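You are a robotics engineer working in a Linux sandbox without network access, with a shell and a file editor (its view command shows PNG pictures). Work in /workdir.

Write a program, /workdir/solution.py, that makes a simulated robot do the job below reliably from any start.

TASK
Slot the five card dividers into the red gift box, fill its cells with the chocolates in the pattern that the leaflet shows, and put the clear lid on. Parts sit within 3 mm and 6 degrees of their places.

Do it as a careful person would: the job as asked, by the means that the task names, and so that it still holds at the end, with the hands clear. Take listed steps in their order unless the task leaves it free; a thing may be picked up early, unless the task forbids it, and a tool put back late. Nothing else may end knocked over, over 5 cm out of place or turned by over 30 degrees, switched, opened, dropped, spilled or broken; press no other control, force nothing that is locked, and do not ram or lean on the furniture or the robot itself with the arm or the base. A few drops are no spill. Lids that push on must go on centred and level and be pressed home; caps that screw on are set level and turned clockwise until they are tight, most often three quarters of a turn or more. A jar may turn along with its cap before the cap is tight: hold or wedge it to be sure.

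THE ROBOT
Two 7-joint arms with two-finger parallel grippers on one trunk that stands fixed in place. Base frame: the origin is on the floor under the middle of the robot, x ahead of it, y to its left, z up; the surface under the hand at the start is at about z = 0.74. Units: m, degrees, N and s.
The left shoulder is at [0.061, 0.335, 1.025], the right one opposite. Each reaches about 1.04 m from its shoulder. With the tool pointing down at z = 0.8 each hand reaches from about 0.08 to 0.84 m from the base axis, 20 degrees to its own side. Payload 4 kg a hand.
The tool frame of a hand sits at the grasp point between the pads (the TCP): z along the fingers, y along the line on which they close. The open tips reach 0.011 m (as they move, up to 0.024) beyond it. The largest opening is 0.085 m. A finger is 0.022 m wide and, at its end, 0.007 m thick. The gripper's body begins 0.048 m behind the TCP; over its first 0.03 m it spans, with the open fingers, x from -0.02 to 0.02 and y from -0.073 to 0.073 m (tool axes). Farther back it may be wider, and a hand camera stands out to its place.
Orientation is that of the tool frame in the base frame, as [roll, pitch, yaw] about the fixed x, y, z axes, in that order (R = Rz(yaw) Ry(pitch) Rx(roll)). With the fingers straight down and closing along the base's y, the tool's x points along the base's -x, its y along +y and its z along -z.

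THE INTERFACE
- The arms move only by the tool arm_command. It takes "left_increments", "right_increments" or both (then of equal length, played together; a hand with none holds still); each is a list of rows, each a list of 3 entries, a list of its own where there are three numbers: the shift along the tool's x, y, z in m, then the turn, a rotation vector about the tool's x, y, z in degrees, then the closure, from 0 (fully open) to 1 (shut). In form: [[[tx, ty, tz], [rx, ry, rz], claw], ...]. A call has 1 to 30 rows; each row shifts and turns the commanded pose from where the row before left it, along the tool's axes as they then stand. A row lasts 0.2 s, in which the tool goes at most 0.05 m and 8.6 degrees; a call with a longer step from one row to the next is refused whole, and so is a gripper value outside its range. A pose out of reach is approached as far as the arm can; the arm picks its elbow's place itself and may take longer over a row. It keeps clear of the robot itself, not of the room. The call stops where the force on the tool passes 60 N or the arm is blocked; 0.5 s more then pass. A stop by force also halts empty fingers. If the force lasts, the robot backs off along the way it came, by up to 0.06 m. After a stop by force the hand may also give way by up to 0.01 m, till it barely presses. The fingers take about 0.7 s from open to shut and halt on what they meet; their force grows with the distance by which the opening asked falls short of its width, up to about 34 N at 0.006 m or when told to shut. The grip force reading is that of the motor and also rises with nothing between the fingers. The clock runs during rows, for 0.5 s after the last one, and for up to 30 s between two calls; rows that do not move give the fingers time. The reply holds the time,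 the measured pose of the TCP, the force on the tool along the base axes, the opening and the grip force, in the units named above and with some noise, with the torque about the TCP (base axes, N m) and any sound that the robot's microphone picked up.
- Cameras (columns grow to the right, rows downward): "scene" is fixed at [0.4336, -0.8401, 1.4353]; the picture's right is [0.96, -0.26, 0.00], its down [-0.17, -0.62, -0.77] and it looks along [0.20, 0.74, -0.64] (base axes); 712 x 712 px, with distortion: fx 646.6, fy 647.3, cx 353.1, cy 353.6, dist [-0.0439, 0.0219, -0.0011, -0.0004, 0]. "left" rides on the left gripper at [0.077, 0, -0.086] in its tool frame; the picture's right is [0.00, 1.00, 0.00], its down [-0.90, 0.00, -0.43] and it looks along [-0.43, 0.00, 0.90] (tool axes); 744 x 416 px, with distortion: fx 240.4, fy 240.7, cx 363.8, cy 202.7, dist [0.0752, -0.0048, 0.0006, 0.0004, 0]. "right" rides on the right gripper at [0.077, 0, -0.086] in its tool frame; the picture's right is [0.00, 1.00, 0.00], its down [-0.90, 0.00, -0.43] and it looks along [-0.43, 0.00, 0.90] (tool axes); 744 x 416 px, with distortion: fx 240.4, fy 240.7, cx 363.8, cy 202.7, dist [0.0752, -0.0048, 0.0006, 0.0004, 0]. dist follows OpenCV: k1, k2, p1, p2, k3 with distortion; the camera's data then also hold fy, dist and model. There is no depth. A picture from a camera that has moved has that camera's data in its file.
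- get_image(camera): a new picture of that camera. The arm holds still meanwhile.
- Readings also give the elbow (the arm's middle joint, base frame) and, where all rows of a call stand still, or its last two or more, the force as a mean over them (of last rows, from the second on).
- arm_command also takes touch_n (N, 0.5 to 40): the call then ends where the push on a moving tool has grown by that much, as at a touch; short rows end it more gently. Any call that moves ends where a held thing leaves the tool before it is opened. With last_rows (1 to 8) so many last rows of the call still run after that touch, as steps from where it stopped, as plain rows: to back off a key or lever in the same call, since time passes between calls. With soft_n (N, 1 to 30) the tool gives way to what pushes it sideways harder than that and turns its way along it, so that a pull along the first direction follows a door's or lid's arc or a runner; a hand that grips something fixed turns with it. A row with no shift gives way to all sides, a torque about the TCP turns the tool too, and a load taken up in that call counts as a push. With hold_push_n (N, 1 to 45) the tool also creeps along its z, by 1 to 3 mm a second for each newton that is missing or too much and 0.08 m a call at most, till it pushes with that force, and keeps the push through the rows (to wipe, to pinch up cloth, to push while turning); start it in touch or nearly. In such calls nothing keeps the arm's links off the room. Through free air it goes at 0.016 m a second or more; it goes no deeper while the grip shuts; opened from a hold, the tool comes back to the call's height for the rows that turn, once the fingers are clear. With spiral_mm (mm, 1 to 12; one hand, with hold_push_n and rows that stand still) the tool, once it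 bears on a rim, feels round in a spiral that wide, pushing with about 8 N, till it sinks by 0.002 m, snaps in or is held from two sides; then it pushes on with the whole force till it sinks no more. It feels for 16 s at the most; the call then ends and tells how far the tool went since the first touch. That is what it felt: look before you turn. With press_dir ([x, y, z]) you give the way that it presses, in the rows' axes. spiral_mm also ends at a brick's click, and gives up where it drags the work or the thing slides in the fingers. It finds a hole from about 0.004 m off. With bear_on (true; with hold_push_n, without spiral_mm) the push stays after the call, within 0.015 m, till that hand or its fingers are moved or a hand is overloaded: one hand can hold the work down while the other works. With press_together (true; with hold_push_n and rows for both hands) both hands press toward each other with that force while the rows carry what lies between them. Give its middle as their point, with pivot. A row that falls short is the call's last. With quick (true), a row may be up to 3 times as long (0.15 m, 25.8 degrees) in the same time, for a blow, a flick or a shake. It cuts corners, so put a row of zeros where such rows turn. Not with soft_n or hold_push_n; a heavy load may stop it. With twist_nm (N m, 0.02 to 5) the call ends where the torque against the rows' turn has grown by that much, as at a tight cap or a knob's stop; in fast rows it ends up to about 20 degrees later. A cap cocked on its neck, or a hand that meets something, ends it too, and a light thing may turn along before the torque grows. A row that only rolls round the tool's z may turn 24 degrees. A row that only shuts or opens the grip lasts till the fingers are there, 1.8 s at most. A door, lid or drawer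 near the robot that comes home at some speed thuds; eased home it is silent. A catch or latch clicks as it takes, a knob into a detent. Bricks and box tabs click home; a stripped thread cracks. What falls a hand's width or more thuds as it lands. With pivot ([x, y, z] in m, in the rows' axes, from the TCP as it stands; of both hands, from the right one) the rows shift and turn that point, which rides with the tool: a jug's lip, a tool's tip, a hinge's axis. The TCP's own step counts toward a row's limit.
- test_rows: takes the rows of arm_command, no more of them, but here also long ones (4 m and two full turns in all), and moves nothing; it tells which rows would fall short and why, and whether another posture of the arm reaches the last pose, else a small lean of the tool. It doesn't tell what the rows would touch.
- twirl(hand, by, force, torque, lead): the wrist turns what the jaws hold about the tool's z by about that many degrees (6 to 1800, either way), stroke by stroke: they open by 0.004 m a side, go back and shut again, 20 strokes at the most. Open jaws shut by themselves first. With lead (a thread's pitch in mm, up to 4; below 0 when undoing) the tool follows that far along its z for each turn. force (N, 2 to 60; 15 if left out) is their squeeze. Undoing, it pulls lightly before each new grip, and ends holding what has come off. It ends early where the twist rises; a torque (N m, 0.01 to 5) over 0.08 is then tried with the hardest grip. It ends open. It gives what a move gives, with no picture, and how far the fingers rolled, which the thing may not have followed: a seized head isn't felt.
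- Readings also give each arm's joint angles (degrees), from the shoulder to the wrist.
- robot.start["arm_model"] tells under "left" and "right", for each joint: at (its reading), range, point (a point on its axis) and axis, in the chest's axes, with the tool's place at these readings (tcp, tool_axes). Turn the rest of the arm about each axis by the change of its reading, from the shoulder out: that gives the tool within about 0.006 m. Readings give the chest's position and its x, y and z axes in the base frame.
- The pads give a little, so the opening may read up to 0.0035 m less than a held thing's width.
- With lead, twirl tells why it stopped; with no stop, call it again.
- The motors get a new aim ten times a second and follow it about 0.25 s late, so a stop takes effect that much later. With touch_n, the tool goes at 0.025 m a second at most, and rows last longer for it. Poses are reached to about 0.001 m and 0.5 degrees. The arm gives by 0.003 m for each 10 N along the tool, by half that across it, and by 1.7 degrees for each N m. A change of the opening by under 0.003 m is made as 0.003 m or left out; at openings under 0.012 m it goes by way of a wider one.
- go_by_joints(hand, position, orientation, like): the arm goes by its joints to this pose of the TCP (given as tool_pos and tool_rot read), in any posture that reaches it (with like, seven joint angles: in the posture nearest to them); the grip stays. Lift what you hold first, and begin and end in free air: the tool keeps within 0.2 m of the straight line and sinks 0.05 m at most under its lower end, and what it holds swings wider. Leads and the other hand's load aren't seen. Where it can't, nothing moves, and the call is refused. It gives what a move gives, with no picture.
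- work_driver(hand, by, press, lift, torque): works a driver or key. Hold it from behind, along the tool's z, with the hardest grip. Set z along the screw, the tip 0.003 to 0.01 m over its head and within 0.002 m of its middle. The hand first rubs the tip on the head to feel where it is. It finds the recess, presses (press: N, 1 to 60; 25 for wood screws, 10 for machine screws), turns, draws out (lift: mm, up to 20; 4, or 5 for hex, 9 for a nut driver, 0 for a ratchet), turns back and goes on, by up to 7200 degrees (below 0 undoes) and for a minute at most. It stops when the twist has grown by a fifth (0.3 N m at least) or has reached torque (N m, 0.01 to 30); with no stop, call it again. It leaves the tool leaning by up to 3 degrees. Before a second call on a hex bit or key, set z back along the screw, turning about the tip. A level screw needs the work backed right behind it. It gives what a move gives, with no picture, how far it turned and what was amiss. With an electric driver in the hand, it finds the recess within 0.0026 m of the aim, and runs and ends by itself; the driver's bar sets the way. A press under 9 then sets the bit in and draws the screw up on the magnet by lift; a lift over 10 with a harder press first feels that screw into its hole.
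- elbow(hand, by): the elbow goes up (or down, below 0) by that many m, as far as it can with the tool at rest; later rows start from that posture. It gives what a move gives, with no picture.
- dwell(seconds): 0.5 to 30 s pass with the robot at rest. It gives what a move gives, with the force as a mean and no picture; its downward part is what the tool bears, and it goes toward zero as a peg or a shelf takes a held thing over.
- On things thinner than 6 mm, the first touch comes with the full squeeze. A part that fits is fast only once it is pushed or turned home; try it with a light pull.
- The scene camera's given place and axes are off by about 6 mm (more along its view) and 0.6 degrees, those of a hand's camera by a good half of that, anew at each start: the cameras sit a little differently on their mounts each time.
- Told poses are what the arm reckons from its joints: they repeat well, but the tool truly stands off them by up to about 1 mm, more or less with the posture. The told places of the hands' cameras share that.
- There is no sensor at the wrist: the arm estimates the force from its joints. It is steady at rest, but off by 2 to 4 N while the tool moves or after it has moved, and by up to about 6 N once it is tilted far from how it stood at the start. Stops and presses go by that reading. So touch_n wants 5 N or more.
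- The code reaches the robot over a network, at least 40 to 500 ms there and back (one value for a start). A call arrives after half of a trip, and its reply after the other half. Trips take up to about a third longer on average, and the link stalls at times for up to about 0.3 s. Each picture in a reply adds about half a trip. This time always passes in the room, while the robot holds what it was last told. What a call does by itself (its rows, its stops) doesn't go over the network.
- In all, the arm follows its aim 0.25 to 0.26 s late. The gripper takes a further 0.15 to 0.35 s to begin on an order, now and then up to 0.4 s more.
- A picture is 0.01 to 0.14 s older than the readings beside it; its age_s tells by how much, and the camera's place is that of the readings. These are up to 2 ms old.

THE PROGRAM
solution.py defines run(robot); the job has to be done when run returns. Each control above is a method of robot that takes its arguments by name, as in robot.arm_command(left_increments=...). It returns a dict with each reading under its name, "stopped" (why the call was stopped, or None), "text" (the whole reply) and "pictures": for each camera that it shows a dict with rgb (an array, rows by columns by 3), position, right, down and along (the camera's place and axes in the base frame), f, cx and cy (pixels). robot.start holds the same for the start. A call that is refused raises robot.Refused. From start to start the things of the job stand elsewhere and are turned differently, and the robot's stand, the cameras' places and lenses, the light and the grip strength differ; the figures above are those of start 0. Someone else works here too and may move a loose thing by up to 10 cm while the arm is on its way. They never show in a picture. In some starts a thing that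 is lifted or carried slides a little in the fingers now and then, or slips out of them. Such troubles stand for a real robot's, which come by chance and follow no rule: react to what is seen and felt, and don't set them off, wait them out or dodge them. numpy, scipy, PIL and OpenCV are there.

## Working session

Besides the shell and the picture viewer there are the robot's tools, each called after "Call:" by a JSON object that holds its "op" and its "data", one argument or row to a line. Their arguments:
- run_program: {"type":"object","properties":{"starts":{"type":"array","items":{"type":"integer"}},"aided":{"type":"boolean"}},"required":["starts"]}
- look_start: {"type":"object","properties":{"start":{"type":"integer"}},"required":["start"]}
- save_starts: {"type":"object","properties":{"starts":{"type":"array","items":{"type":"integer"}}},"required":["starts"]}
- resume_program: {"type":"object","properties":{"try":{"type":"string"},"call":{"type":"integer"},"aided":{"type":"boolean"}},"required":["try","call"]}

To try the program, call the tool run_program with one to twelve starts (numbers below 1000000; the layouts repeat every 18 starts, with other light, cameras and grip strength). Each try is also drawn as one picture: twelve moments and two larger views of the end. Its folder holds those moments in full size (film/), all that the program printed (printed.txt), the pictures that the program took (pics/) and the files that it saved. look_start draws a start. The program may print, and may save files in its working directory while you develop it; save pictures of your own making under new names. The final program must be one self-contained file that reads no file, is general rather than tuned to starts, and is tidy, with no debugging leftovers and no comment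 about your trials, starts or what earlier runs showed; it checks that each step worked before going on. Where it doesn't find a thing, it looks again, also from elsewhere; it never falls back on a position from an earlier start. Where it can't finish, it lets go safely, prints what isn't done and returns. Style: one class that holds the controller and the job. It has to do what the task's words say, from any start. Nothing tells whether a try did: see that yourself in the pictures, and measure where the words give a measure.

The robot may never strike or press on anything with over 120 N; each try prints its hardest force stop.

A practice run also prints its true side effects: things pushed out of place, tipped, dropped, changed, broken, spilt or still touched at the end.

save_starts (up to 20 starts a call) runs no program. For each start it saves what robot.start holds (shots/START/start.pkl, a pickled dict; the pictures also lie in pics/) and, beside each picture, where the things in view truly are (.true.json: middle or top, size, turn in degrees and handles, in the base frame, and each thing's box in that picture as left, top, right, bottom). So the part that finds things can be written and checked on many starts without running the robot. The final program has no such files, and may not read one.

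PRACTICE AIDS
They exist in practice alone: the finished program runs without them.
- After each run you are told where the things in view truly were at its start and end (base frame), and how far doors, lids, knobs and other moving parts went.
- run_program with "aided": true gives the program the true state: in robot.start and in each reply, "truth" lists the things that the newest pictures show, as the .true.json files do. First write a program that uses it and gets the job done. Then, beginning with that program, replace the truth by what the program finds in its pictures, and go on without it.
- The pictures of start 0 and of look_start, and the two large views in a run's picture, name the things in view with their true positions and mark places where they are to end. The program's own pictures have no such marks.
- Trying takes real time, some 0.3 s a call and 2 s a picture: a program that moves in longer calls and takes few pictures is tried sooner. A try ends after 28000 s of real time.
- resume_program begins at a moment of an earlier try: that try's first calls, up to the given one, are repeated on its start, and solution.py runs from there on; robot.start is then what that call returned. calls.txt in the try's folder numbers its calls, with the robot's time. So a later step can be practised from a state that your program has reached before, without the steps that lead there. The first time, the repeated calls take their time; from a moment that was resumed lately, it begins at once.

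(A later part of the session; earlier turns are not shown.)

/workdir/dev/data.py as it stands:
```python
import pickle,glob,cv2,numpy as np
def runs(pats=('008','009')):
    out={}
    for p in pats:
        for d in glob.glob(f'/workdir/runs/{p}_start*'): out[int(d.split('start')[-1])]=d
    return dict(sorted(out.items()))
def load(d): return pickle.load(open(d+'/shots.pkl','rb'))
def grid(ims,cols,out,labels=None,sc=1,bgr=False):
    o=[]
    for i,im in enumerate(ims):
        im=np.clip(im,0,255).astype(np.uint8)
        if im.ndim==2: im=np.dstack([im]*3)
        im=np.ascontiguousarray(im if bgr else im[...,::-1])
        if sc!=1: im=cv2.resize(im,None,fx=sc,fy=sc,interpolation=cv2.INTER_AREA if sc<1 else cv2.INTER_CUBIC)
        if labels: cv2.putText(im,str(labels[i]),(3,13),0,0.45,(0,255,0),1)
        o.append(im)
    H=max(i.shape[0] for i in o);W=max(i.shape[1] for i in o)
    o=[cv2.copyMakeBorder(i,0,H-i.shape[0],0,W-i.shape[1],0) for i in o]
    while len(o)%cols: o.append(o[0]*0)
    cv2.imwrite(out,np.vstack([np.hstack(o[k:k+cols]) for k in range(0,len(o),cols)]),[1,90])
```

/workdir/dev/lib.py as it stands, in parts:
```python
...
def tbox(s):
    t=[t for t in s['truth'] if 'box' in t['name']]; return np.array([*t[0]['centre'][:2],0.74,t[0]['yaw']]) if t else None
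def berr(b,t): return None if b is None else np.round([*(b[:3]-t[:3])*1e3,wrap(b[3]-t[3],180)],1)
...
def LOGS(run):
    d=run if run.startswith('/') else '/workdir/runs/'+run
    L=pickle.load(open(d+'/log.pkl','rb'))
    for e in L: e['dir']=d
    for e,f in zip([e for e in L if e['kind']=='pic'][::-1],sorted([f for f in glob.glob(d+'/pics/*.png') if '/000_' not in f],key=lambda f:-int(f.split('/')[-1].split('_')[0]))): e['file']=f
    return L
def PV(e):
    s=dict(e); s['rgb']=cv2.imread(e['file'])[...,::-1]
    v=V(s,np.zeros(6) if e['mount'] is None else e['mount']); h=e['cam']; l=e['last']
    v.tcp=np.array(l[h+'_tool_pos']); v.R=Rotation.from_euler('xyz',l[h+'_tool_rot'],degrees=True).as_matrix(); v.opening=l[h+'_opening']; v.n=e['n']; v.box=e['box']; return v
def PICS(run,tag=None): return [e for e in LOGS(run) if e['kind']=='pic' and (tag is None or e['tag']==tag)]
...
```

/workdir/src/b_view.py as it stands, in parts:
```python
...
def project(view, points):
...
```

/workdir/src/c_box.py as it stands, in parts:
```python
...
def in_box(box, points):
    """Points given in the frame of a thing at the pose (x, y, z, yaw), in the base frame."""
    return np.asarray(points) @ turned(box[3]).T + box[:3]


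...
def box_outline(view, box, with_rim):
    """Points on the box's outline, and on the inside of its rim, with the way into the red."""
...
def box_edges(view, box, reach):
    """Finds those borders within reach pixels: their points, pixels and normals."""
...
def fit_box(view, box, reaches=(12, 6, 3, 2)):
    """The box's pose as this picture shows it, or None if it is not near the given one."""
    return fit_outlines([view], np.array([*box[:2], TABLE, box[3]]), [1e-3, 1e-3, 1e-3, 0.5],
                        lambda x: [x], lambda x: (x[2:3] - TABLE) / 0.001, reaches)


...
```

```bash
cd /workdir; python dev/rep.py 033 | cut -c1-170; grep -n -i "lid" runs/033_start120/notes.txt | cut -c1-150 | head -60
```

```text
== 033_start120
75 seat short divider 5.4 [0.5, -0.3, 0.5]
190 centre [0.26, -0.093, 0.13, 0.035, 0.0] 0.0 23.4 4.1 0.0
250 cell 6 dark ('dark', np.True_) [-6.2, 5.8]
258 centre [-0.175, 0.423, -0.24, 0.042, -0.2] -12.0 23.4 4.4 0.0
272 centre [-0.505, -0.343, -0.39, -0.135, 0.1] -6.0 22.1 3.1 1.3
452 centre [-0.346, 0.201, 0.067, -0.045, -0.0] 0.0 23.3 3.5 0.0
1037 FAILED run | work | fit_bar | raise RuntimeError(f'the {bar.name} could not be fitted') | RuntimeError: the lid could not be fitted
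END t=1132 cpu=83
drops d2.4 d1.1 d8.5 d0.6 g1.1 g0.7 p0.4 p0.4 p2.0 p1.1 w0.7 w0.6 | pushes 4 | worst final 2.4 | surveys 2
== 033_start121
129 pressed short divider -1.0 [-0.4, 0.9, 1.8]
173 cell 0 dark ('dark', np.True_) [-2.5, 1.0]
179 centre [0.031, -0.382, 0.23, -0.014, 0.1] 0.0 23.6 4.6 0.0
184 cell 0 dark ('dark', np.True_) [-2.5, 1.0]
191 centre [-0.065, -0.345, 0.23, 0.086, -0.1] 0.0 23.5 4.4 1.6
282 examine gold [0.736, -0.329, 0.757] [736.9, -330.1, 755.5] [0.992, 0.129, 0.0] 1.1
294 stage [0.4, -0.0, 0.8, -180.0, -62.0] 0.0 1.0
300 touch -0.566
306 JOINTS None [-1.6, 16.1, -16.9, 97.2, 5.0, 67.6, -16.6] 409.5
337 examine gold [0.666, -0.362, 0.757] [664.3, -364.5, 757.5] [-0.081, -0.567, 0.82] 1.1
345 stage [0.6, -0.0, 0.8, -120.0, 4.5] 3.0 1.0
351 touch 0.133
END t=780 cpu=79
drops d2.7 d1.1 d0.6 d1.3 g0.5 g0.6 p0.8 p1.3 p1.3 p1.8 w0.5 w1.5 | pushes 2 | worst final 1.8 | surveys 2
== 033_start122
339 cell 1 pink ('pink', np.True_) [-2.7, 1.4]
348 centre [-0.488, 0.538, -0.233, 0.262, -0.1] 0.0 23.0 3.3 0.0
475 centre [0.058, 0.294, -0.024, 0.005, 0.1] 0.0 23.3 4.0 0.0
490 examine white [0.781, -0.311, 0.757] [780.5, -310.4, 754.0] [-0.945, 0.24, 0.221] 0.668
490 grip 4.9 [0.8, -0.3, 0.8, -184.3, -55.0] 22.0
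498 JOINTS None [-3.0, 16.1, -18.5, 97.3, 5.3, 67.6, -16.8] 807.4
500 stage [0.5, 0.1, 0.8, -200.0, 22.0] 0.0 1.0
504 touch 1.1
578 held lid [1.0, -2.0, 0.0, -0.6] True 2.6
END t=937 cpu=76
drops d0.8 d1.2 d1.3 d0.9 g1.9 g0.6 p3.0 p1.6 p0.6 p1.0 w2.0 w1.5 | pushes 2 | worst final 2.3 | surveys 2
== 033_start123
26 STOPPED stopped in row 7 (left hand): the held thing left the tool; the commanded pose is now the measured one
34 after long divider None None None
46 stray long divider [514.7, 255.0, 743.4] [-0.973, 0.228, -0.016] [0.229, 0.97, -0.087] 0.904 [6.3, 53.6]
51 edge height 22.9 [0.6, 0.2, 0.8, 166.8, 0.0] True
69 edge height 3.5 [0.5, 0.3, 0.8, -13.2, 3.0] True
72 STOPPED stopped in row 1 (right hand): the held thing left the tool; the commanded pose is now the measured one
72 edges 14.1 0.7
80 edge height 26.1 [0.6, 0.2, 0.8, -193.2, -27.0] True
96 stray long divider [514.9, 261.7, 748.0] [-0.984, 0.179, 0.023] [-0.029, -0.035, -0.999] 0.515 [6.1, 7.9]
117 stray long divider [514.5, 249.3, 743.3] [-0.978, 0.207, -0.009] [0.206, 0.976, 0.072] 0.96 [57.9, 6.0]
122 edge height 23.1 [0.6, 0.2, 0.8, 168.0, 0.0] True
128 edge height 2.7 [0.5, 0.3, 0.8, -12.0, 0.0] True
131 edges 16.1 15.5
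134 JOINTS None [37.3, 58.4, 0.7, 119.7, 0.5, -87.9, 89.1] 223.7
134 meeting [0.7, 0.0, 0.9, 126.9] [37.3, 58.4, 0.7, 119.7, 0.5, -87.9, 89.1] [0.3481, -0.117, 1.2451]
144 JOINTS None [-0.8, 15.7, -15.6, 97.6, 4.3, 67.1, -15.6] 248.1
162 lying long divider None None None
234 lying short divider None None None
326 grip 5.4 [0.5, -0.1, 0.8, -10.0, 0.0] None
330 touch 2.2
638 held lid [0.1, 2.1, 0.0, 0.0] False -21.9
END t=925 cpu=76
drops d0.7 d0.8 d0.8 d0.5 g0.6 g0.0 p0.4 p0.9 p1.0 p0.8 w1.0 w1.2 | pushes 0 | worst final 1.2 | surveys 5
== 033_start124
96 STOPPED stopped in row 3 (left hand): the held thing left the tool; the commanded pose is now the measured one
104 after short divider None None None
116 stray short divider [496.5, 373.7, 756.8] [0.272, 0.962, 0.004] [0.061, -0.022, 0.998] 0.419 [8.0, 6.8]
136 pressed short divider -1.3 [-0.7, 0.2, 1.9]
340 centre [-0.087, -0.043, -0.564, -0.255, 0.4] 0.0 22.7 3.1 0.0
452 cell 7 pink ('pink', np.True_) [-1.1, 2.3]
459 centre [0.025, -0.116, -0.033, 0.046, 0.1] 0.0 23.3 4.0 0.0
540 STOPPED stopped in row 7 (right hand): the held thing left the tool; the commanded pose is now the measured one
END t=890 cpu=81
drops d1.0 d0.8 d1.3 d1.4 g2.1 g1.0 p0.8 p1.1 p2.6 p1.1 w1.4 w0.5 | pushes 2 | worst final 1.8 | surveys 4
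== 033_start125
378 examine pink [0.724, -0.16, 0.757] [725.0, -160.0, 758.5] [0.539, 0.0, 0.842] 1.4
387 stage [0.4, 0.1, 0.8, -180.0, -32.6] 0.0 1.0
392 touch 1.5
END t=716 cpu=75
drops d0.0 d0.8 d0.4 d1.0 g1.0 g0.8 p0.6 p0.6 p0.6 p1.5 w2.0 w1.4 | pushes 0 | worst final 1.9 | surveys 2
== 033_start126
128 pressed short divider -1.6 [-0.8, 0.5, 0.8]
159 gripped 22.3 [0.6, 0.0, 21.3]
181 STOPPED stopped in row 5 (right hand): the held thing left the tool; the commanded pose is now the measured one
372 examine gold [0.526, -0.077, 0.757] [527.7, -74.8, 755.5] [0.148, 0.989, 0.0] 1.0
383 stage [0.4, -0.1, 0.8, -200.0, -60.0] 1.0 1.0
390 touch -0.598
396 JOINTS None [-3.3, 16.0, -19.0, 97.6, 5.6, 67.0, -17.1] 591.7
END t=906 cpu=93
drops d0.8 d1.3 d1.8 d0.7 g1.0 g1.1 p0.4 p1.0 p1.5 p1.3 w0.8 w0.8 | pushes 0 | worst final 1.5 | surveys 3
== 033_start127
66 pressed long divider 7.5 [-2.0, 0.4, 3.8]
69 after long divider [-4.6, -0.2, 0.0, 0.3] True 14.8
81 stray long divider [628.0, 68.4, 760.3] [0.642, 0.76, -0.1] [0.045, 0.093, 0.995] 0.756 [35.8, 8.3]
439 centre [-0.273, 0.054, 0.067, 0.055, -0.2] 0.0 23.3 3.6 0.0
513 examine white [0.672, -0.347, 0.757] [675.3, -352.5, 755.0] [0.0, 0.842, -0.539] 0.356
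513 grip 5.2 [0.7, -0.3, 0.8, -90.0, 30.0] -62.0
523 stage [0.5, -0.1, 0.8, -200.0, -62.0] 0.0 1.0
529 touch 3.4
535 JOINTS None [-1.4, 16.0, -16.6, 97.3, 4.8, 67.5, -16.5] 725.8
END t=820 cpu=77
drops d0.9 d0.0 d0.5 d0.6 g0.9 g0.5 p0.0 p0.5 p2.0 p0.5 w1.1 w0.6 | pushes 1 | worst final 1.6 | surveys 3
== 033_start128
53 seat long divider 5.0 [1.0, -2.5, -2.8]
324 examine pink [0.658, -0.067, 0.757] [658.6, -65.2, 755.0] [0.0, 0.992, -0.129] 1.3
333 stage [0.5, 0.1, 0.8, -180.0, -62.0] 0.0 1.0
341 touch 1.9
347 JOINTS None [-1.9, 15.8, -17.0, 97.5, 4.8, 67.2, -16.1] 473.2
433 centre [0.455, 0.17, -0.133, 0.064, -0.0] 0.0 23.2 3.6 0.0
495 cell 2 white ('white', True) [-1.6, -3.4]
502 centre [-1.023, 0.33, 0.407, 0.022, -0.1] -12.0 26.0 7.3 0.0
514 centre [0.248, -0.267, 0.538, -0.25, -0.0] -18.0 27.2 9.5 1.3
END t=811 cpu=77
drops d1.1 d0.8 d1.1 d1.8 g0.4 g0.8 p0.5 p0.0 p2.1 p1.5 w3.8 w1.2 | pushes 3 | worst final 2.0 | surveys 2
== 033_start129
140 pressed short divider -1.1 [-2.3, 0.0, -0.7]
174 gripped 22.0 [0.7, -0.0, 20.0]
495 cell 10 pink ('pink', np.True_) [-3.0, -0.8]
502 centre [0.441, 0.921, 0.167, 0.264, -0.2] 0.0 21.5 3.0 0.0
543 centre [0.668, 0.113, -0.024, 0.168, 0.3] 0.0 23.3 4.2 0.0
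556 centre [-0.446, -0.294, -0.224, 0.063, 0.2] 0.0 23.1 3.6 1.4
639 after lid [0.5, -0.8, 0.0, 3.3] True 1.2
661 after lid [-2.5, 1.1, 0.0, -0.1] True 2.1
END t=1133 cpu=95
drops d1.5 d0.0 d0.7 d0.7 g0.8 g0.5 p0.9 p0.6 p1.1 p3.1 w2.3 w1.4 | pushes 3 | worst final 1.8 | surveys 3
== 033_start130
193 gripped 21.5 [0.8, -0.0, 20.9]
258 cell 6 dark ('dark', np.True_) [0.1, 3.5]
264 centre [-0.201, 0.066, -0.313, 0.005, 0.1] -3.0 21.5 2.5 0.0
367 examine dark [0.71, -0.504, 0.757] [730.9, -520.4, 734.2] [-0.732, 0.153, -0.664] 0.38
437 examine gold [0.632, 0.032, 0.757] [632.6, 35.8, 754.5] [0.302, 0.953, 0.0] 0.974
437 grip 5.7 [0.6, 0.0, 0.8, 262.4, 0.0] -62.0
447 stage [0.5, 0.3, 0.8, 120.0, -62.0] 0.0 1.0
455 touch -0.509
461 JOINTS None [-2.8, 16.1, -18.6, 97.3, 5.7, 67.6, -17.0] 666.5
END t=1044 cpu=120
drops d1.3 d0.6 d3.5 d1.0 g1.1 g1.3 p1.1 p0.7 p1.1 p0.0 w1.0 w0.3 | pushes 1 | worst final 2.2 | surveys 3
== 033_start131
480 examine pink [0.485, 0.016, 0.757] [497.1, 40.4, 747.0] [0.025, -0.09, -0.996] 0.792
END t=1229 cpu=100
drops d1.1 d0.5 d0.7 d0.7 g0.7 g1.5 p0.7 p1.1 p0.7 p0.7 w1.0 w1.6 | pushes 0 | worst final 1.7 | surveys 3
171:566 lying lid [827.0, 264.4, 771.0, 163.4] True 1.4
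172:568 lying lid [827.2, 264.4, 771.0, 163.4] True 0.994
173:576 bite lid 32.0 [0.8, 0.3, 0.8, 163.4, -12.0]
174:582 held lid [-0.419, 0.666, 0.0, 0.262] True 2.2
175:585 held lid [0.033, 0.192, 0.0, 0.028] True 2.0
176:587 held lid [0.787, -0.517, 0.0, -0.041] True 1.6
177:590 held lid [-0.59, 0.085, 0.0, 0.052] True 2.1
178:593 held lid [0.106, 0.209, 0.0, -0.035] True 1.7
179:595 held lid [0.058, -0.374, 0.0, -0.001] True 1.7
180:599 held lid [0.256, 0.356, 0.0, -0.013] True 1.6
181:609 lying lid [827.9, 269.2, 771.0, 163.0] True 1.2
182:611 lying lid [827.9, 269.0, 771.0, 163.0] True 1.6
183:617 bite lid 32.0 [0.8, 0.3, 0.8, 163.0, -12.0]
184:624 held lid [-0.187, 0.803, 0.0, 0.147] True 2.1
185:629 held lid [-0.064, 0.126, 0.0, 0.001] True 2.0
186:634 held lid [0.269, -0.007, 0.0, -0.029] True 2.2
187:637 held lid [-0.499, -0.049, 0.0, 0.019] True 2.3
188:639 held lid [0.563, -0.179, 0.0, -0.041] True 2.2
189:644 held lid [-0.041, 0.148, 0.0, 0.065] True 1.4
190:646 held lid [-0.225, -0.163, 0.0, -0.029] True 2.7
191:654 lying lid [829.0, 269.4, 771.0, 163.2] True 1.3
192:660 bite lid 32.0 [0.8, 0.3, 0.8, 163.2, -12.0]
193:666 held lid [0.187, 1.184, 0.0, 0.012] True 1.7
194:668 held lid [-0.13, -0.09, 0.0, 0.019] True 2.1
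195:670 held lid [-0.565, -0.04, 0.0, 0.009] True 1.9
196:672 held lid [0.389, 0.105, 0.0, -0.022] True 2.5
197:674 held lid [-0.297, -0.037, 0.0, -0.063] True 1.8
198:676 held lid [0.452, -0.243, 0.0, 0.054] True 2.4
199:680 held lid [-0.493, 0.247, 0.0, -0.043] True 2.2
200:689 lying lid [829.6, 268.3, 771.0, 163.1] True 0.912
201:696 bite lid 32.0 [0.8, 0.3, 0.8, 163.1, -12.0]
202:700 held lid [0.212, -0.028, 0.0, -0.03] True 1.7
203:704 held lid [-0.105, -0.097, 0.0, 0.03] True 1.6
204:709 held lid [0.315, 0.163, 0.0, 0.009] True 1.9
205:712 held lid [-0.098, -0.206, 0.0, -0.033] True 1.5
206:714 held lid [-0.027, -0.052, 0.0, -0.003] True 2.6
207:716 held lid [-0.257, 0.294, 0.0, -0.043] True 2.1
208:720 held lid [0.18, -0.529, 0.0, -0.029] True 2.0
209:729 lying lid [830.1, 268.5, 771.0, 163.2] True 1.2
210:735 bite lid 32.0 [0.8, 0.3, 0.8, 163.2, -12.0]
211:739 held lid [0.187, -0.229, 0.0, -0.002] True 1.8
212:744 held lid [-0.117, 0.0, 0.0, -0.003] True 2.4
213:749 held lid [-0.186, 0.09, 0.0, -0.027] True 1.7
214:752 held lid [-0.058, -0.296, 0.0, 0.025] True 1.7
215:757 held lid [0.117, 0.339, 0.0, -0.023] True 1.7
216:760 held lid [0.204, -0.086, 0.0, -0.008] True 2.1
217:765 held lid [-0.092, -0.077, 0.0, 0.026] True 1.5
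218:774 lying lid [831.6, 268.3, 771.0, 163.3] True 0.974
219:780 bite lid 32.0 [0.8, 0.3, 0.8, 163.3, -12.0]
220:785 held lid [-0.315, 0.287, 0.0, 0.027] True 2.2
221:787 held lid [-0.008, 0.13, 0.0, 0.06] True 1.7
222:792 held lid [0.397, -0.052, 0.0, -0.086] True 2.2
223:794 held lid [-0.418, -0.011, 0.0, 0.067] True 1.7
224:796 held lid [0.139, 0.005, 0.0, -0.004] True 2.3
225:800 held lid [-0.061, -0.289, 0.0, -0.168] True 1.7
226:803 held lid [0.046, 0.54, 0.0, 0.181] True 2.4
227:812 lying lid [832.7, 268.7, 771.0, 162.9] True 1.2
228:818 bite lid 32.0 [0.8, 0.3, 0.8, 162.9, -12.0]
229:824 held lid [-0.004, -0.34, 0.0, 0.1] True 2.3
230:827 held lid [0.348, 0.281, 0.0, -0.076] True 2.3
```

View /workdir/runs/033_start120/film.png

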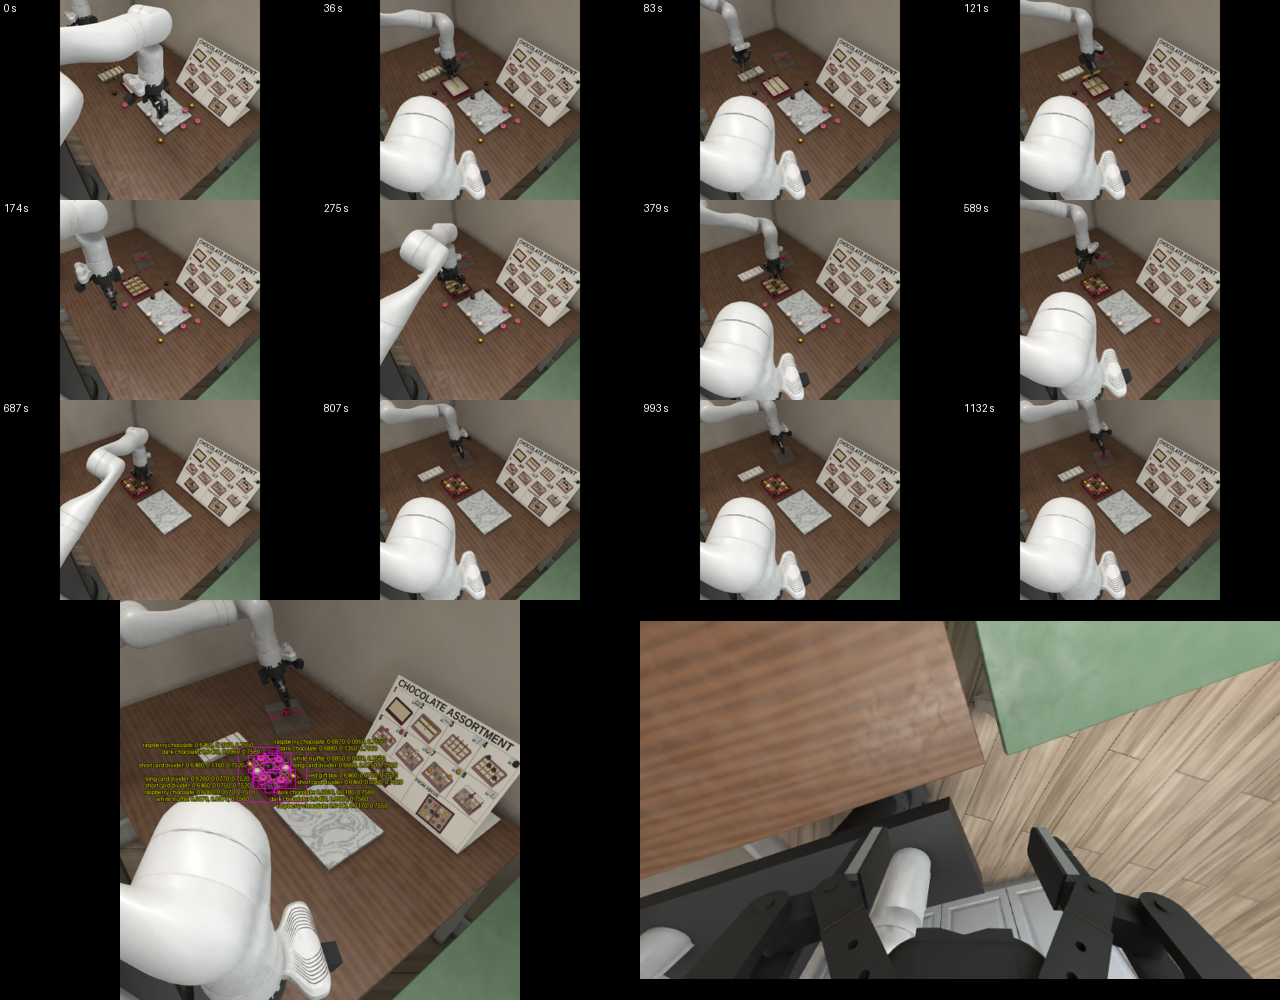

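```bash
cd /workdir/dev; cat lib.py; python - <<'E'
from lib import *
for e in LOGS('/workdir/runs/033_start120'):
    if 574<=e['n']<=648:
        if e['kind']=='arm': r=e['reading']; print(e['n'],'arm',np.round(np.array(r['left_tool_pos'])*1e3,1),r['left_tool_rot'],r['left_joint angles'],r['stopped'])
        elif e['kind']=='pic': print(e['n'],'pic',e['tag'],np.round(e['box']*[1e3,1e3,1e3,1],1))
E
```

```text
import sys,glob; sys.path.insert(0,'/workdir/dev')
from data import *
exec(''.join(open(f).read() for f in sorted(glob.glob('/workdir/src/*.py'))))
def V(s,mount=np.zeros(6)):
    h=s['cam']; l=s['last']
    v=make_view(s,np.array(l[h+'_tool_pos']),Rotation.from_euler('xyz',l[h+'_tool_rot'],degrees=True).as_matrix(),l[h+'_opening'],mount); v.tag=s.get('tag'); v.truth=s.get('truth'); return v
def tbox(s):
    t=[t for t in s['truth'] if 'box' in t['name']]; return np.array([*t[0]['centre'][:2],0.74,t[0]['yaw']]) if t else None
def berr(b,t): return None if b is None else np.round([*(b[:3]-t[:3])*1e3,wrap(b[3]-t[3],180)],1)
np.set_printoptions(suppress=True,linewidth=200)
def LOGS(run):
    d=run if run.startswith('/') else '/workdir/runs/'+run
    L=pickle.load(open(d+'/log.pkl','rb'))
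    for e in L: e['dir']=d
    for e,f in zip([e for e in L if e['kind']=='pic'][::-1],sorted([f for f in glob.glob(d+'/pics/*.png') if '/000_' not in f],key=lambda f:-int(f.split('/')[-1].split('_')[0]))): e['file']=f
    return L
def PV(e):
    s=dict(e); s['rgb']=cv2.imread(e['file'])[...,::-1]
    v=V(s,np.zeros(6) if e['mount'] is None else e['mount']); h=e['cam']; l=e['last']
    v.tcp=np.array(l[h+'_tool_pos']); v.R=Rotation.from_euler('xyz',l[h+'_tool_rot'],degrees=True).as_matrix(); v.opening=l[h+'_opening']; v.n=e['n']; v.box=e['box']; return v
def PICS(run,tag=None): return [e for e in LOGS(run) if e['kind']=='pic' and (tag is None or e['tag']==tag)]
def PN(run,n): return PV([e for e in PICS(run) if e['n']>=n][0])
def show(run,ns,cols=3,sc=0.8,crop=None,mask=False):
    ims=[];lab=[]
    for n in ns:
        v=PN(run,n); im=v.rgb.copy()
        if mask: im[cv2.morphologyEx(v.clear,cv2.MORPH_GRADIENT,np.ones((2,2)))>0]=(0,255,255)
        ims.append(im if crop is None else im[crop[1]:crop[3],crop[0]:crop[2]]); lab.append('%d %s'%(v.n,v.tag))
    grid(ims,cols,'/workdir/v/a.jpg',lab,sc)

NOTES=[]
def note(*a): NOTES.append(a)
def cells(items,cols=6,sc=1.3,half=0.04):
    """Top-down close-ups of (run, n, cell index) with the fitted content."""
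    ims=[];lab=[]
    for run,n,i in items:
        v=PN(run,n); b=fit_box(v,v.box); b=v.box if b is None else b; k=int(half/0.0004)
        g=np.dstack([*np.meshgrid(np.arange(-k,k)*0.0004,-np.arange(-k,k)*0.0004),np.full((2*k,2*k),MIDDLE)])+CELLS[i]
        im=np.ascontiguousarray(colours_at(v,in_box(b,g))[0]); c=cell_content(v,in_box(b,CELLS[i])); cv2.drawMarker(im,(k,k),(0,255,0),cv2.MARKER_CROSS,8)
        if c: o=(c.middle-in_box(b,CELLS[i]))@turned(b[3])/0.0004; cv2.circle(im,(int(k+o[0]),int(k-o[1])),34,(0,255,255) if c.upright else (255,0,0),1)
        ims.append(im); lab.append('%s %d %s'%(run[9:],v.n,[round(float(x),2) for x in NOTES[-1] if not isinstance(x,str)]))
    grid(ims,cols,'/workdir/v/a.jpg',lab,sc)
def exams(run):
    """(kind, note args, two views) of each examine call."""
    P=[];out=[]
    for e in LOGS(run):
        if e['kind']=='pic' and e['tag']=='examine': P.append(e)
        if e['kind']=='note' and e['args'][0]=='examine': out.append((e['args'][1],e['args'],P[-2:]))
    return out
def closeup(v,p,half=0.028):
    s=unit(p-v.eye); a=unit(np.cross(v.axes[:,1],s)); k=np.arange(-100,100)*half/100
    return np.ascontiguousarray(colours_at(v,p+np.dstack(np.meshgrid(k,k))@np.array([a,np.cross(s,a)]))[0])
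574 arm [821.6 266.  823.1] [179.6, -12.2, -16.4] [5.3, 68.3, 8.1, 31.7, -11.5, 68.6, 16.5] None
575 arm [822.2 266.2 797.3] [179.6, -12.2, -16.4] [5.3, 69.8, 7.9, 33.2, -11.5, 65.8, 16.8] None
576 arm [822.1 266.1 797.5] [179.6, -12.2, -16.4] [5.4, 69.7, 7.9, 33.2, -11.5, 65.7, 16.8] None
577 arm [821.9 266.4 839.8] [179.6, -12.1, -16.4] [5.2, 67.8, 8.0, 29.7, -11.2, 71.2, 16.1] None
578 arm [639.5  80.  840.8] [-179.7, -12.4, -1.9] [35.4, 47.3, 18.0, 76.6, -11.2, 46.5, -15.5] None
579 arm [640.4  76.8 831.6] [179.5, -12.0, -1.9] [34.6, 48.1, 17.0, 76.5, -11.9, 45.8, -14.9] None
580 arm [641.1  77.6 832.6] [179.9, -12.4, -1.5] [35.1, 48.1, 17.6, 76.5, -11.6, 45.7, -15.7] None
581 arm [640.3  78.5 831.9] [-179.8, -11.9, -1.5] [35.2, 48.3, 17.7, 76.1, -11.5, 46.4, -15.8] None
582 pic line_up [645.8  77.6 740.7  88.1]
583 arm [632.4  76.4 832.5] [179.9, -12.4, -2.0] [35.7, 47.2, 17.5, 78.4, -11.4, 44.6, -15.6] None
584 arm [633.5  76.  832.4] [-179.8, -11.9, -2.0] [35.7, 47.6, 17.5, 77.5, -11.3, 45.7, -15.7] None
585 pic line_up [638.1  76.7 740.7  88.2]
586 arm [639.5  76.2 831.5] [179.9, -12.3, -1.9] [35.1, 48.1, 17.3, 76.8, -11.5, 45.5, -15.4] None
587 pic line_up [644.9  76.6 740.4  88.3]
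588 arm [633.7  76.8 831.6] [179.9, -12.4, -1.9] [35.6, 47.4, 17.4, 78.2, -11.4, 44.7, -15.6] None
589 arm [632.7  76.3 832.8] [-179.9, -12.1, -2.0] [35.7, 47.4, 17.5, 77.9, -11.3, 45.3, -15.7] None
590 pic line_up [638.5  76.5 740.5  88.1]
591 arm [639.2  76.9 830.7] [-179.9, -12.1, -1.9] [35.1, 48.2, 17.3, 76.5, -11.4, 45.8, -15.5] None
592 arm [640.4  76.  832.6] [180.0, -12.3, -1.9] [35.1, 48.1, 17.3, 76.4, -11.4, 45.9, -15.5] None
593 pic line_up [645.1  76.5 740.4  88.2]
594 arm [633.2  76.7 831.8] [179.9, -12.3, -1.9] [35.6, 47.4, 17.3, 78.2, -11.3, 44.7, -15.7] None
595 pic line_up [638.   77.  740.5  88.1]
596 arm [638.8  76.5 831.2] [-180.0, -12.2, -1.9] [35.1, 48.1, 17.2, 76.8, -11.4, 45.6, -15.5] None
597 arm [640.4  76.8 832.3] [179.9, -12.3, -1.9] [35.0, 48.1, 17.2, 76.5, -11.3, 45.8, -15.5] None
598 arm [639.5  76.  831.8] [180.0, -12.3, -1.9] [35.1, 48.1, 17.3, 76.6, -11.3, 45.7, -15.6] None
599 pic line_up [645.   76.3 740.4  88.2]
600 arm [822.7 264.6 840.1] [179.9, -11.9, -16.7] [5.5, 68.2, 8.3, 28.7, -11.1, 71.9, 16.0] None
601 arm [821.2 266.2 827.7] [-179.8, -12.4, -17.3] [5.5, 67.6, 8.0, 32.5, -11.0, 68.3, 17.1] None
602 arm [821.8 264.9 827.8] [-180.0, -12.0, -16.5] [5.6, 68.2, 8.2, 30.9, -11.0, 69.5, 15.9] None
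603 arm [822.2 265.7 825.8] [-180.0, -12.0, -16.5] [5.5, 68.5, 8.2, 30.7, -11.0, 69.6, 16.0] None
604 arm [822.4 266.  797.4] [179.7, -12.1, -16.9] [5.3, 69.9, 7.7, 32.8, -11.2, 66.1, 17.1] None
605 arm [821.7 265.7 795.7] [-179.8, -12.2, -17.0] [5.6, 69.5, 7.9, 34.0, -11.0, 65.0, 17.0] None
606 arm [821.6 266.3 840. ] [-179.8, -12.2, -17.0] [5.4, 67.4, 7.9, 30.6, -10.7, 70.4, 16.4] None
607 arm [821.8 266.4 840.3] [-179.8, -12.3, -17.0] [5.4, 67.4, 7.9, 30.6, -10.7, 70.4, 16.4] None
608 arm [806.5 271.1 875.4] [179.7, -12.1, -16.4] [5.2, 62.6, 7.7, 34.7, -10.6, 71.4, 16.5] None
609 pic take_bar [638.3  76.9 740.4  88.2]
610 arm [807.8 274.9 877.6] [179.9, -11.6, -16.9] [4.8, 63.4, 7.7, 32.6, -10.4, 73.2, 17.0] None
611 pic take_bar [638.3  76.9 740.4  88.2]
612 arm [807.8 274.7 877.5] [179.9, -11.6, -16.9] [4.8, 63.4, 7.7, 32.6, -10.4, 73.2, 17.0] None
613 arm [825.1 270.2 844.7] [-179.7, -12.6, -17.0] [5.0, 67.6, 7.6, 29.4, -10.5, 71.0, 16.6] None
614 arm [821.2 270.5 818. ] [179.8, -11.5, -17.4] [4.8, 69.3, 7.3, 30.2, -10.5, 69.8, 17.2] None
615 arm [823.1 270.8 823.2] [-179.8, -12.1, -17.0] [5.0, 68.5, 7.5, 31.1, -10.4, 68.9, 16.8] None
616 arm [823.5 270.8 798.1] [-179.9, -12.1, -17.0] [5.0, 69.9, 7.3, 32.7, -10.5, 65.9, 17.1] None
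617 arm [823.4 271.  798. ] [-179.9, -12.1, -16.9] [5.0, 69.9, 7.3, 32.7, -10.5, 66.0, 17.0] None
618 arm [822.7 271.1 840. ] [-179.8, -12.1, -16.9] [4.9, 67.8, 7.4, 29.6, -10.1, 71.2, 16.5] None
619 arm [634.3  78.2 841.8] [-179.9, -12.1, -1.7] [35.6, 46.8, 17.7, 77.3, -11.1, 46.5, -16.0] None
620 arm [633.5  76.3 831.5] [179.8, -12.0, -1.5] [35.4, 47.6, 17.2, 77.7, -11.5, 45.3, -15.9] None
621 arm [633.1  78.2 832.3] [179.8, -11.9, -1.5] [35.2, 47.4, 17.2, 77.9, -11.5, 45.3, -15.8] None
622 arm [632.8  77.4 832.7] [-179.8, -12.2, -2.1] [35.7, 47.3, 17.4, 78.1, -11.1, 45.1, -15.7] None
623 arm [634.5  77.7 832.9] [-179.8, -12.2, -1.6] [35.7, 47.5, 17.6, 77.7, -11.1, 45.4, -16.2] None
624 pic line_up [638.3  76.9 740.4  88.2]
625 arm [639.4  76.  831.5] [179.8, -11.9, -1.5] [34.9, 48.2, 17.1, 76.2, -11.5, 46.2, -15.7] None
626 arm [640.4  77.2 832.7] [-179.8, -12.2, -2.1] [35.1, 48.1, 17.3, 76.3, -11.1, 46.0, -15.5] None
627 arm [640.1  75.2 832.4] [179.8, -12.3, -2.1] [34.9, 48.1, 17.0, 76.5, -11.3, 45.7, -15.4] None
628 arm [640.6  76.8 833.5] [179.8, -12.0, -1.6] [34.8, 48.1, 17.1, 76.1, -11.4, 46.4, -15.7] None
629 pic line_up [644.9  76.5 740.6  88.2]
630 arm [633.5  77.7 832.7] [-179.8, -12.3, -1.6] [35.7, 47.4, 17.5, 78.0, -11.1, 45.1, -16.2] None
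631 arm [633.5  76.1 832.3] [179.8, -11.9, -2.1] [35.1, 47.5, 16.9, 77.6, -11.3, 45.4, -15.5] None
632 arm [634.4  76.8 832. ] [-179.8, -12.2, -2.1] [35.5, 47.6, 17.3, 77.7, -11.0, 45.2, -15.8] None
633 arm [633.3  76.5 832.6] [-179.8, -12.2, -1.6] [35.8, 47.5, 17.5, 77.8, -11.0, 45.3, -16.4] None
634 pic line_up [638.3  77.  740.5  88.1]
635 arm [640.2  77.  832.7] [179.8, -11.9, -1.6] [34.7, 48.2, 17.0, 76.1, -11.4, 46.3, -15.7] None
636 arm [640.6  76.5 831.6] [179.8, -11.9, -2.1] [34.6, 48.3, 16.8, 76.1, -11.3, 46.2, -15.3] None
637 pic line_up [645.4  76.4 740.5  88.1]
638 arm [634.   76.2 833.5] [-179.8, -12.2, -1.6] [35.7, 47.5, 17.5, 77.5, -11.0, 45.5, -16.4] None
639 pic line_up [638.2  76.7 740.5  88.3]
640 arm [639.1  76.2 831.8] [-179.8, -12.1, -1.7] [35.3, 48.2, 17.3, 76.4, -11.0, 46.0, -16.2] None
641 arm [640.4  76.9 832.9] [179.5, -12.3, -2.0] [34.5, 47.9, 16.6, 76.8, -11.4, 45.4, -15.1] None
642 arm [640.6  76.2 833.1] [-179.8, -12.2, -1.6] [35.2, 48.2, 17.4, 76.0, -11.0, 46.3, -16.2] None
643 arm [639.6  76.6 833. ] [-179.8, -12.2, -1.7] [35.2, 48.1, 17.3, 76.3, -11.0, 46.1, -16.2] None
644 pic line_up [645.   76.4 740.6  88.2]
645 arm [633.6  76.6 831.7] [179.8, -11.9, -1.6] [35.2, 47.6, 17.0, 77.6, -11.2, 45.4, -16.0] None
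646 pic line_up [638.3  76.8 740.3  88.2]
647 arm [823.4 269.7 840.2] [180.0, -12.2, -17.3] [4.9, 67.9, 7.7, 29.5, -10.8, 71.1, 17.0] None
648 arm [823.8 270.4 827. ] [179.8, -12.2, -16.7] [4.9, 68.6, 7.7, 30.4, -10.9, 69.7, 16.6] None
```

```bash
cd /workdir/dev; cat > t60.py <<'E'
from lib import *
run='033_start120'; ims=[];lab=[]
for n in (582,585):
    e=[e for e in PICS(run) if e['n']>=n][0]; v=PV(e); t=tbox(e)
    for reaches in ((12,6,3,2),(3,2)):
        b=fit_box(v,v.box,reaches); print(n,reaches,berr(v.box,t),berr(b,t))
    b=fit_box(v,v.box); im=cv2.resize(v.rgb,None,fx=2,fy=2,interpolation=cv2.INTER_CUBIC)
    p,w=box_outline(v,b,True)
    for q in project(v,in_box(b,p)): cv2.circle(im,tuple(np.int32(q*2+0.5)),1,(0,255,255),-1)
    for q in box_edges(v,v.box,12)[1]: cv2.circle(im,tuple(np.int32(q*2+0.5)),2,(0,255,0),-1)
    im[cv2.resize(cv2.morphologyEx(v.clear,cv2.MORPH_GRADIENT,np.ones((2,2))),None,fx=2,fy=2)>0]=(255,255,0)
    ims.append(im[100:760,250:1250]); lab.append(str(n))
grid(ims,1,'/workdir/v/a.jpg',lab,1.0)
E
python t60.py
```

```text
582 (12, 6, 3, 2) [-0.2  1.6  0.7  0.1] [-7.9  0.7  0.7  0.2]
582 (3, 2) [-0.2  1.6  0.7  0.1] [-0.9  0.5  0.6  0.2]
585 (12, 6, 3, 2) [-7.9  0.7  0.7  0.2] [-1.1  0.6  0.4  0.3]
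585 (3, 2) [-7.9  0.7  0.7  0.2] None
```

View /workdir/v/a.jpg

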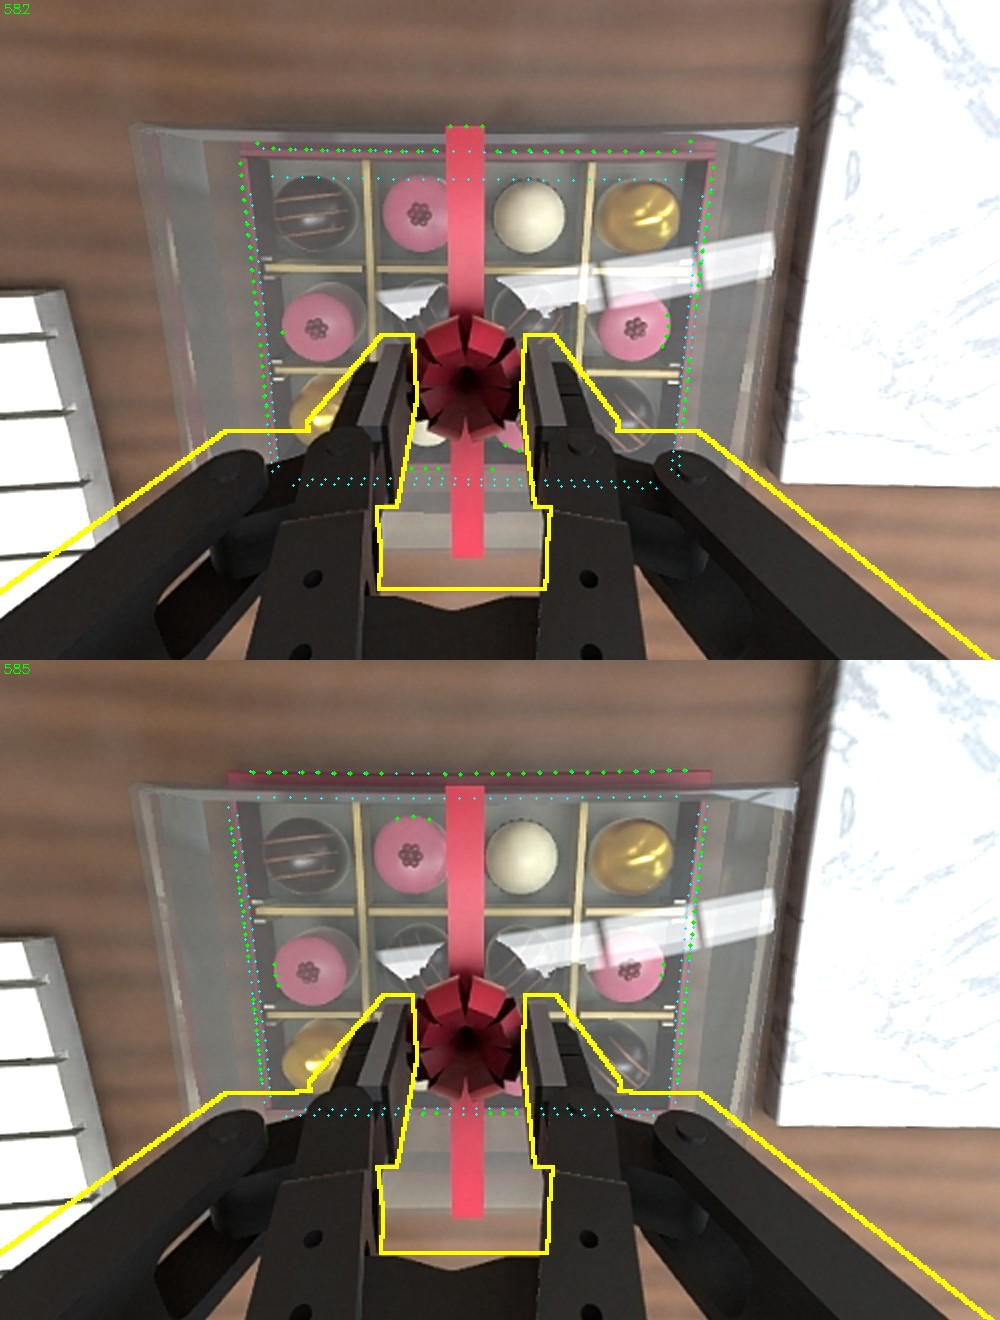

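```bash
cd /workdir/dev; nproc; cat > t61.py <<'E'
from lib import *
import multiprocessing as mp
def support(v,b):
    p,px,nm,ins=box_edges(v,b,2)
    m=np.sum((project(v,in_box(b,p))-px)*nm,1)
    return int((abs(m)<1).sum()),ins
def one(run):
    out=[]; L=LOGS(run); name=None
    for e in L:
        if e['kind']=='note' and e['args'][0] in('bite','lying'): name=e['args'][1]
        if e['kind']!='pic' or e['tag'] not in ('line_up',) or name!='lid' or not e['truth']: continue
        t=tbox(e)
        if t is None: continue
        v=PV(e); r=[]
        for reaches in ((12,6,3,2),(3,2)):
            b=fit_box(v,v.box,reaches); r.append(None if b is None else (berr(b,t),support(v,b)))
        out.append((run[14:],e['n'],berr(v.box,t),*r))
        if len(out)>=4: break
    return out
if __name__=='__main__':
    runs=sorted(glob.glob('/workdir/runs/033*')+glob.glob('/workdir/runs/026*')+glob.glob('/workdir/runs/025*')+glob.glob('/workdir/runs/024*'))
    with mp.Pool(4) as P:
        for o in P.imap(one,runs):
            for r in o: print(r[0],r[1],r[2][:2],'|',*[('None' if x is None else '%s %s'%(x[0][[0,1,3]],x[1])) for x in r[3:]],sep='  ')
E
python t61.py
```

```text
2
026_start55  620  [2.4 0.1]  |  [-1.  -0.4  0.2] (155, np.int64(173))  [-1.  -0.4  0.2] (155, np.int64(173))
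026_start55  623  [-1.  -0.4]  |  [-0.9 -0.   0.2] (156, np.int64(177))  [-0.9 -0.   0.2] (156, np.int64(177))
026_start56  671  [ 0.4 -0.6]  |  [ 0.3  0.9 -0.2] (146, np.int64(173))  [ 0.3  0.9 -0.2] (147, np.int64(173))
026_start57  602  [ 0.2 -0.1]  |  [-0.8 -0.5  0.3] (148, np.int64(173))  [-0.8 -0.5  0.3] (148, np.int64(173))
026_start59  523  [ 0.1 -0.4]  |  [-5.6 -4.9  0.3] (116, np.int64(177))  [-0.4  0.3  0.2] (153, np.int64(182))
026_start59  525  [-5.6 -4.9]  |  [-0.4  0.5  0.2] (157, np.int64(186))  [-4.9 -4.   0.3] (110, np.int64(182))
026_start59  528  [-0.4  0.5]  |  [-5.8 -5.   0.3] (119, np.int64(177))  [-0.4  0.4  0.2] (154, np.int64(182))
026_start59  531  [-5.8 -5. ]  |  [-0.   0.7  0.2] (143, np.int64(187))  [-4.9 -4.2  0.1] (120, np.int64(182))
026_start60  663  [ 0.5 -0.1]  |  [-0.2  0.1 -0.4] (131, np.int64(178))  [-0.2  0.1 -0.4] (131, np.int64(178))
026_start61  514  [ 1.2 -0. ]  |  [ 0.3  1.  -0.4] (134, np.int64(175))  [ 0.3  1.  -0.4] (134, np.int64(175))
026_start63  496  [-1.1  0.5]  |  [-0.6  0.3  0.4] (142, np.int64(165))  [-0.6  0.3  0.4] (142, np.int64(165))
026_start66  663  [-0.4 -0.7]  |  [-9.   1.1 -0.5] (123, np.int64(177))  [-1.5  0.8 -0.5] (151, np.int64(185))
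026_start66  666  [-9.   1.1]  |  [-1.   0.6 -0.5] (164, np.int64(194))  [-7.4  0.9 -0.5] (115, np.int64(186))
026_start66  671  [-1.   0.6]  |  [-8.6  1.  -0.5] (122, np.int64(178))  [-1.4  0.7 -0.5] (156, np.int64(184))
026_start66  674  [-8.6  1. ]  |  [-1.2  0.5 -0.5] (168, np.int64(193))  None
026_start69  523  [0.5 1. ]  |  [-0.7 -0.8 -0.6] (150, np.int64(184))  [-0.7 -0.8 -0.6] (150, np.int64(184))
026_start70  566  [-0.9 -0.1]  |  [ 0.9 -0.5 -0.7] (154, np.int64(183))  [ 0.9 -0.5 -0.7] (154, np.int64(183))
026_start71  531  [-0.2 -1.3]  |  [-0.7 -0.8 -0.5] (167, np.int64(192))  [-0.7 -0.8 -0.5] (167, np.int64(192))
033_start120  582  [-0.2  1.6]  |  [-7.9  0.7  0.2] (114, np.int64(168))  [-0.9  0.5  0.2] (135, np.int64(173))
033_start120  585  [-7.9  0.7]  |  [-1.1  0.6  0.3] (143, np.int64(180))  None
033_start120  587  [-1.1  0.6]  |  [-7.5  0.5  0.1] (117, np.int64(170))  [-0.6  0.3  0.1] (138, np.int64(174))
033_start120  590  [-7.5  0.5]  |  [-0.9  0.5  0.2] (149, np.int64(182))  None
033_start121  590  [ 1.6 -0.5]  |  [ 0.8  0.2 -0.4] (163, np.int64(189))  [ 0.8  0.2 -0.4] (163, np.int64(190))
033_start122  578  [-0.9 -0.6]  |  [ 0.2 -0.6 -0.7] (159, np.int64(181))  [ 0.2 -0.6 -0.7] (159, np.int64(181))
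033_start123  632  [-0.8  0.9]  |  [-0.8 -4.7  0.4] (108, np.int64(185))  [-0.6 -0.1  0.3] (159, np.int64(186))
033_start123  634  [-0.8 -4.7]  |  [-0.6 -0.1  0.3] (154, np.int64(189))  [-0.6 -0.1  0.3] (154, np.int64(189))
033_start123  636  [-0.6 -0.1]  |  [-0.7 -4.5  0.1] (107, np.int64(185))  [-0.5 -0.3  0.2] (150, np.int64(186))
033_start123  638  [-0.7 -4.5]  |  [-0.5 -0.   0.3] (163, np.int64(186))  [-0.5 -0.   0.3] (163, np.int64(186))
033_start124  618  [1.4 1.5]  |  [-0.5 -0.5 -0.3] (133, np.int64(180))  [-0.5 -0.5 -0.3] (133, np.int64(180))
033_start125  538  [-0.1  0. ]  |  [ 0.8 -0.6 -0.2] (164, np.int64(181))  [ 0.8 -0.6 -0.2] (164, np.int64(181))
033_start126  621  [ 0.2 -2.5]  |  [-0.9 -0.5 -0.2] (169, np.int64(186))  [-0.9 -0.5 -0.2] (168, np.int64(186))
033_start126  624  [-0.9 -0.5]  |  [-0.4 -0.4 -0.2] (170, np.int64(187))  [-0.4 -0.4 -0.2] (170, np.int64(187))
033_start127  602  [-1.5  1. ]  |  [-0.1  0.  -0.3] (123, np.int64(168))  [-0.1  0.  -0.3] (122, np.int64(168))
033_start128  591  [-0.2 -0.1]  |  [-0.5 -0.2 -0.3] (152, np.int64(174))  [-0.5 -0.2 -0.3] (152, np.int64(174))
033_start129  632  [-0.8 -0.5]  |  [-0.3 -0.2 -0.1] (153, np.int64(174))  [-0.3 -0.2 -0.1] (153, np.int64(174))
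033_start129  652  [ 0.7 -0.2]  |  [ 0.3 -0.6 -0.2] (170, np.int64(190))  [ 0.3 -0.6 -0.2] (170, np.int64(190))
033_start129  654  [ 0.3 -0.6]  |  [ 0.2 -0.5 -0.2] (168, np.int64(190))  [ 0.2 -0.5 -0.2] (168, np.int64(190))
033_start130  725  [1.5 0.7]  |  [-0.9 -1.4 -0.5] (149, np.int64(176))  [-0.9 -1.4 -0.5] (149, np.int64(176))
033_start131  603  [ 0.2 -0.4]  |  [-5.4 -6.   0.3] (124, np.int64(184))  [ 0.  -0.5  0.2] (151, np.int64(190))
033_start131  605  [-5.4 -6. ]  |  [ 0.1 -0.3  0.3] (164, np.int64(192))  [-4.6 -5.   0.2] (132, np.int64(190))
033_start131  607  [ 0.1 -0.3]  |  [-5.3 -5.9  0.2] (120, np.int64(182))  [ 0.  -0.5  0.3] (155, np.int64(187))
033_start131  609  [-5.3 -5.9]  |  [-0.  -0.5  0.2] (145, np.int64(192))  [-4.6 -5.   0.2] (126, np.int64(190))
```

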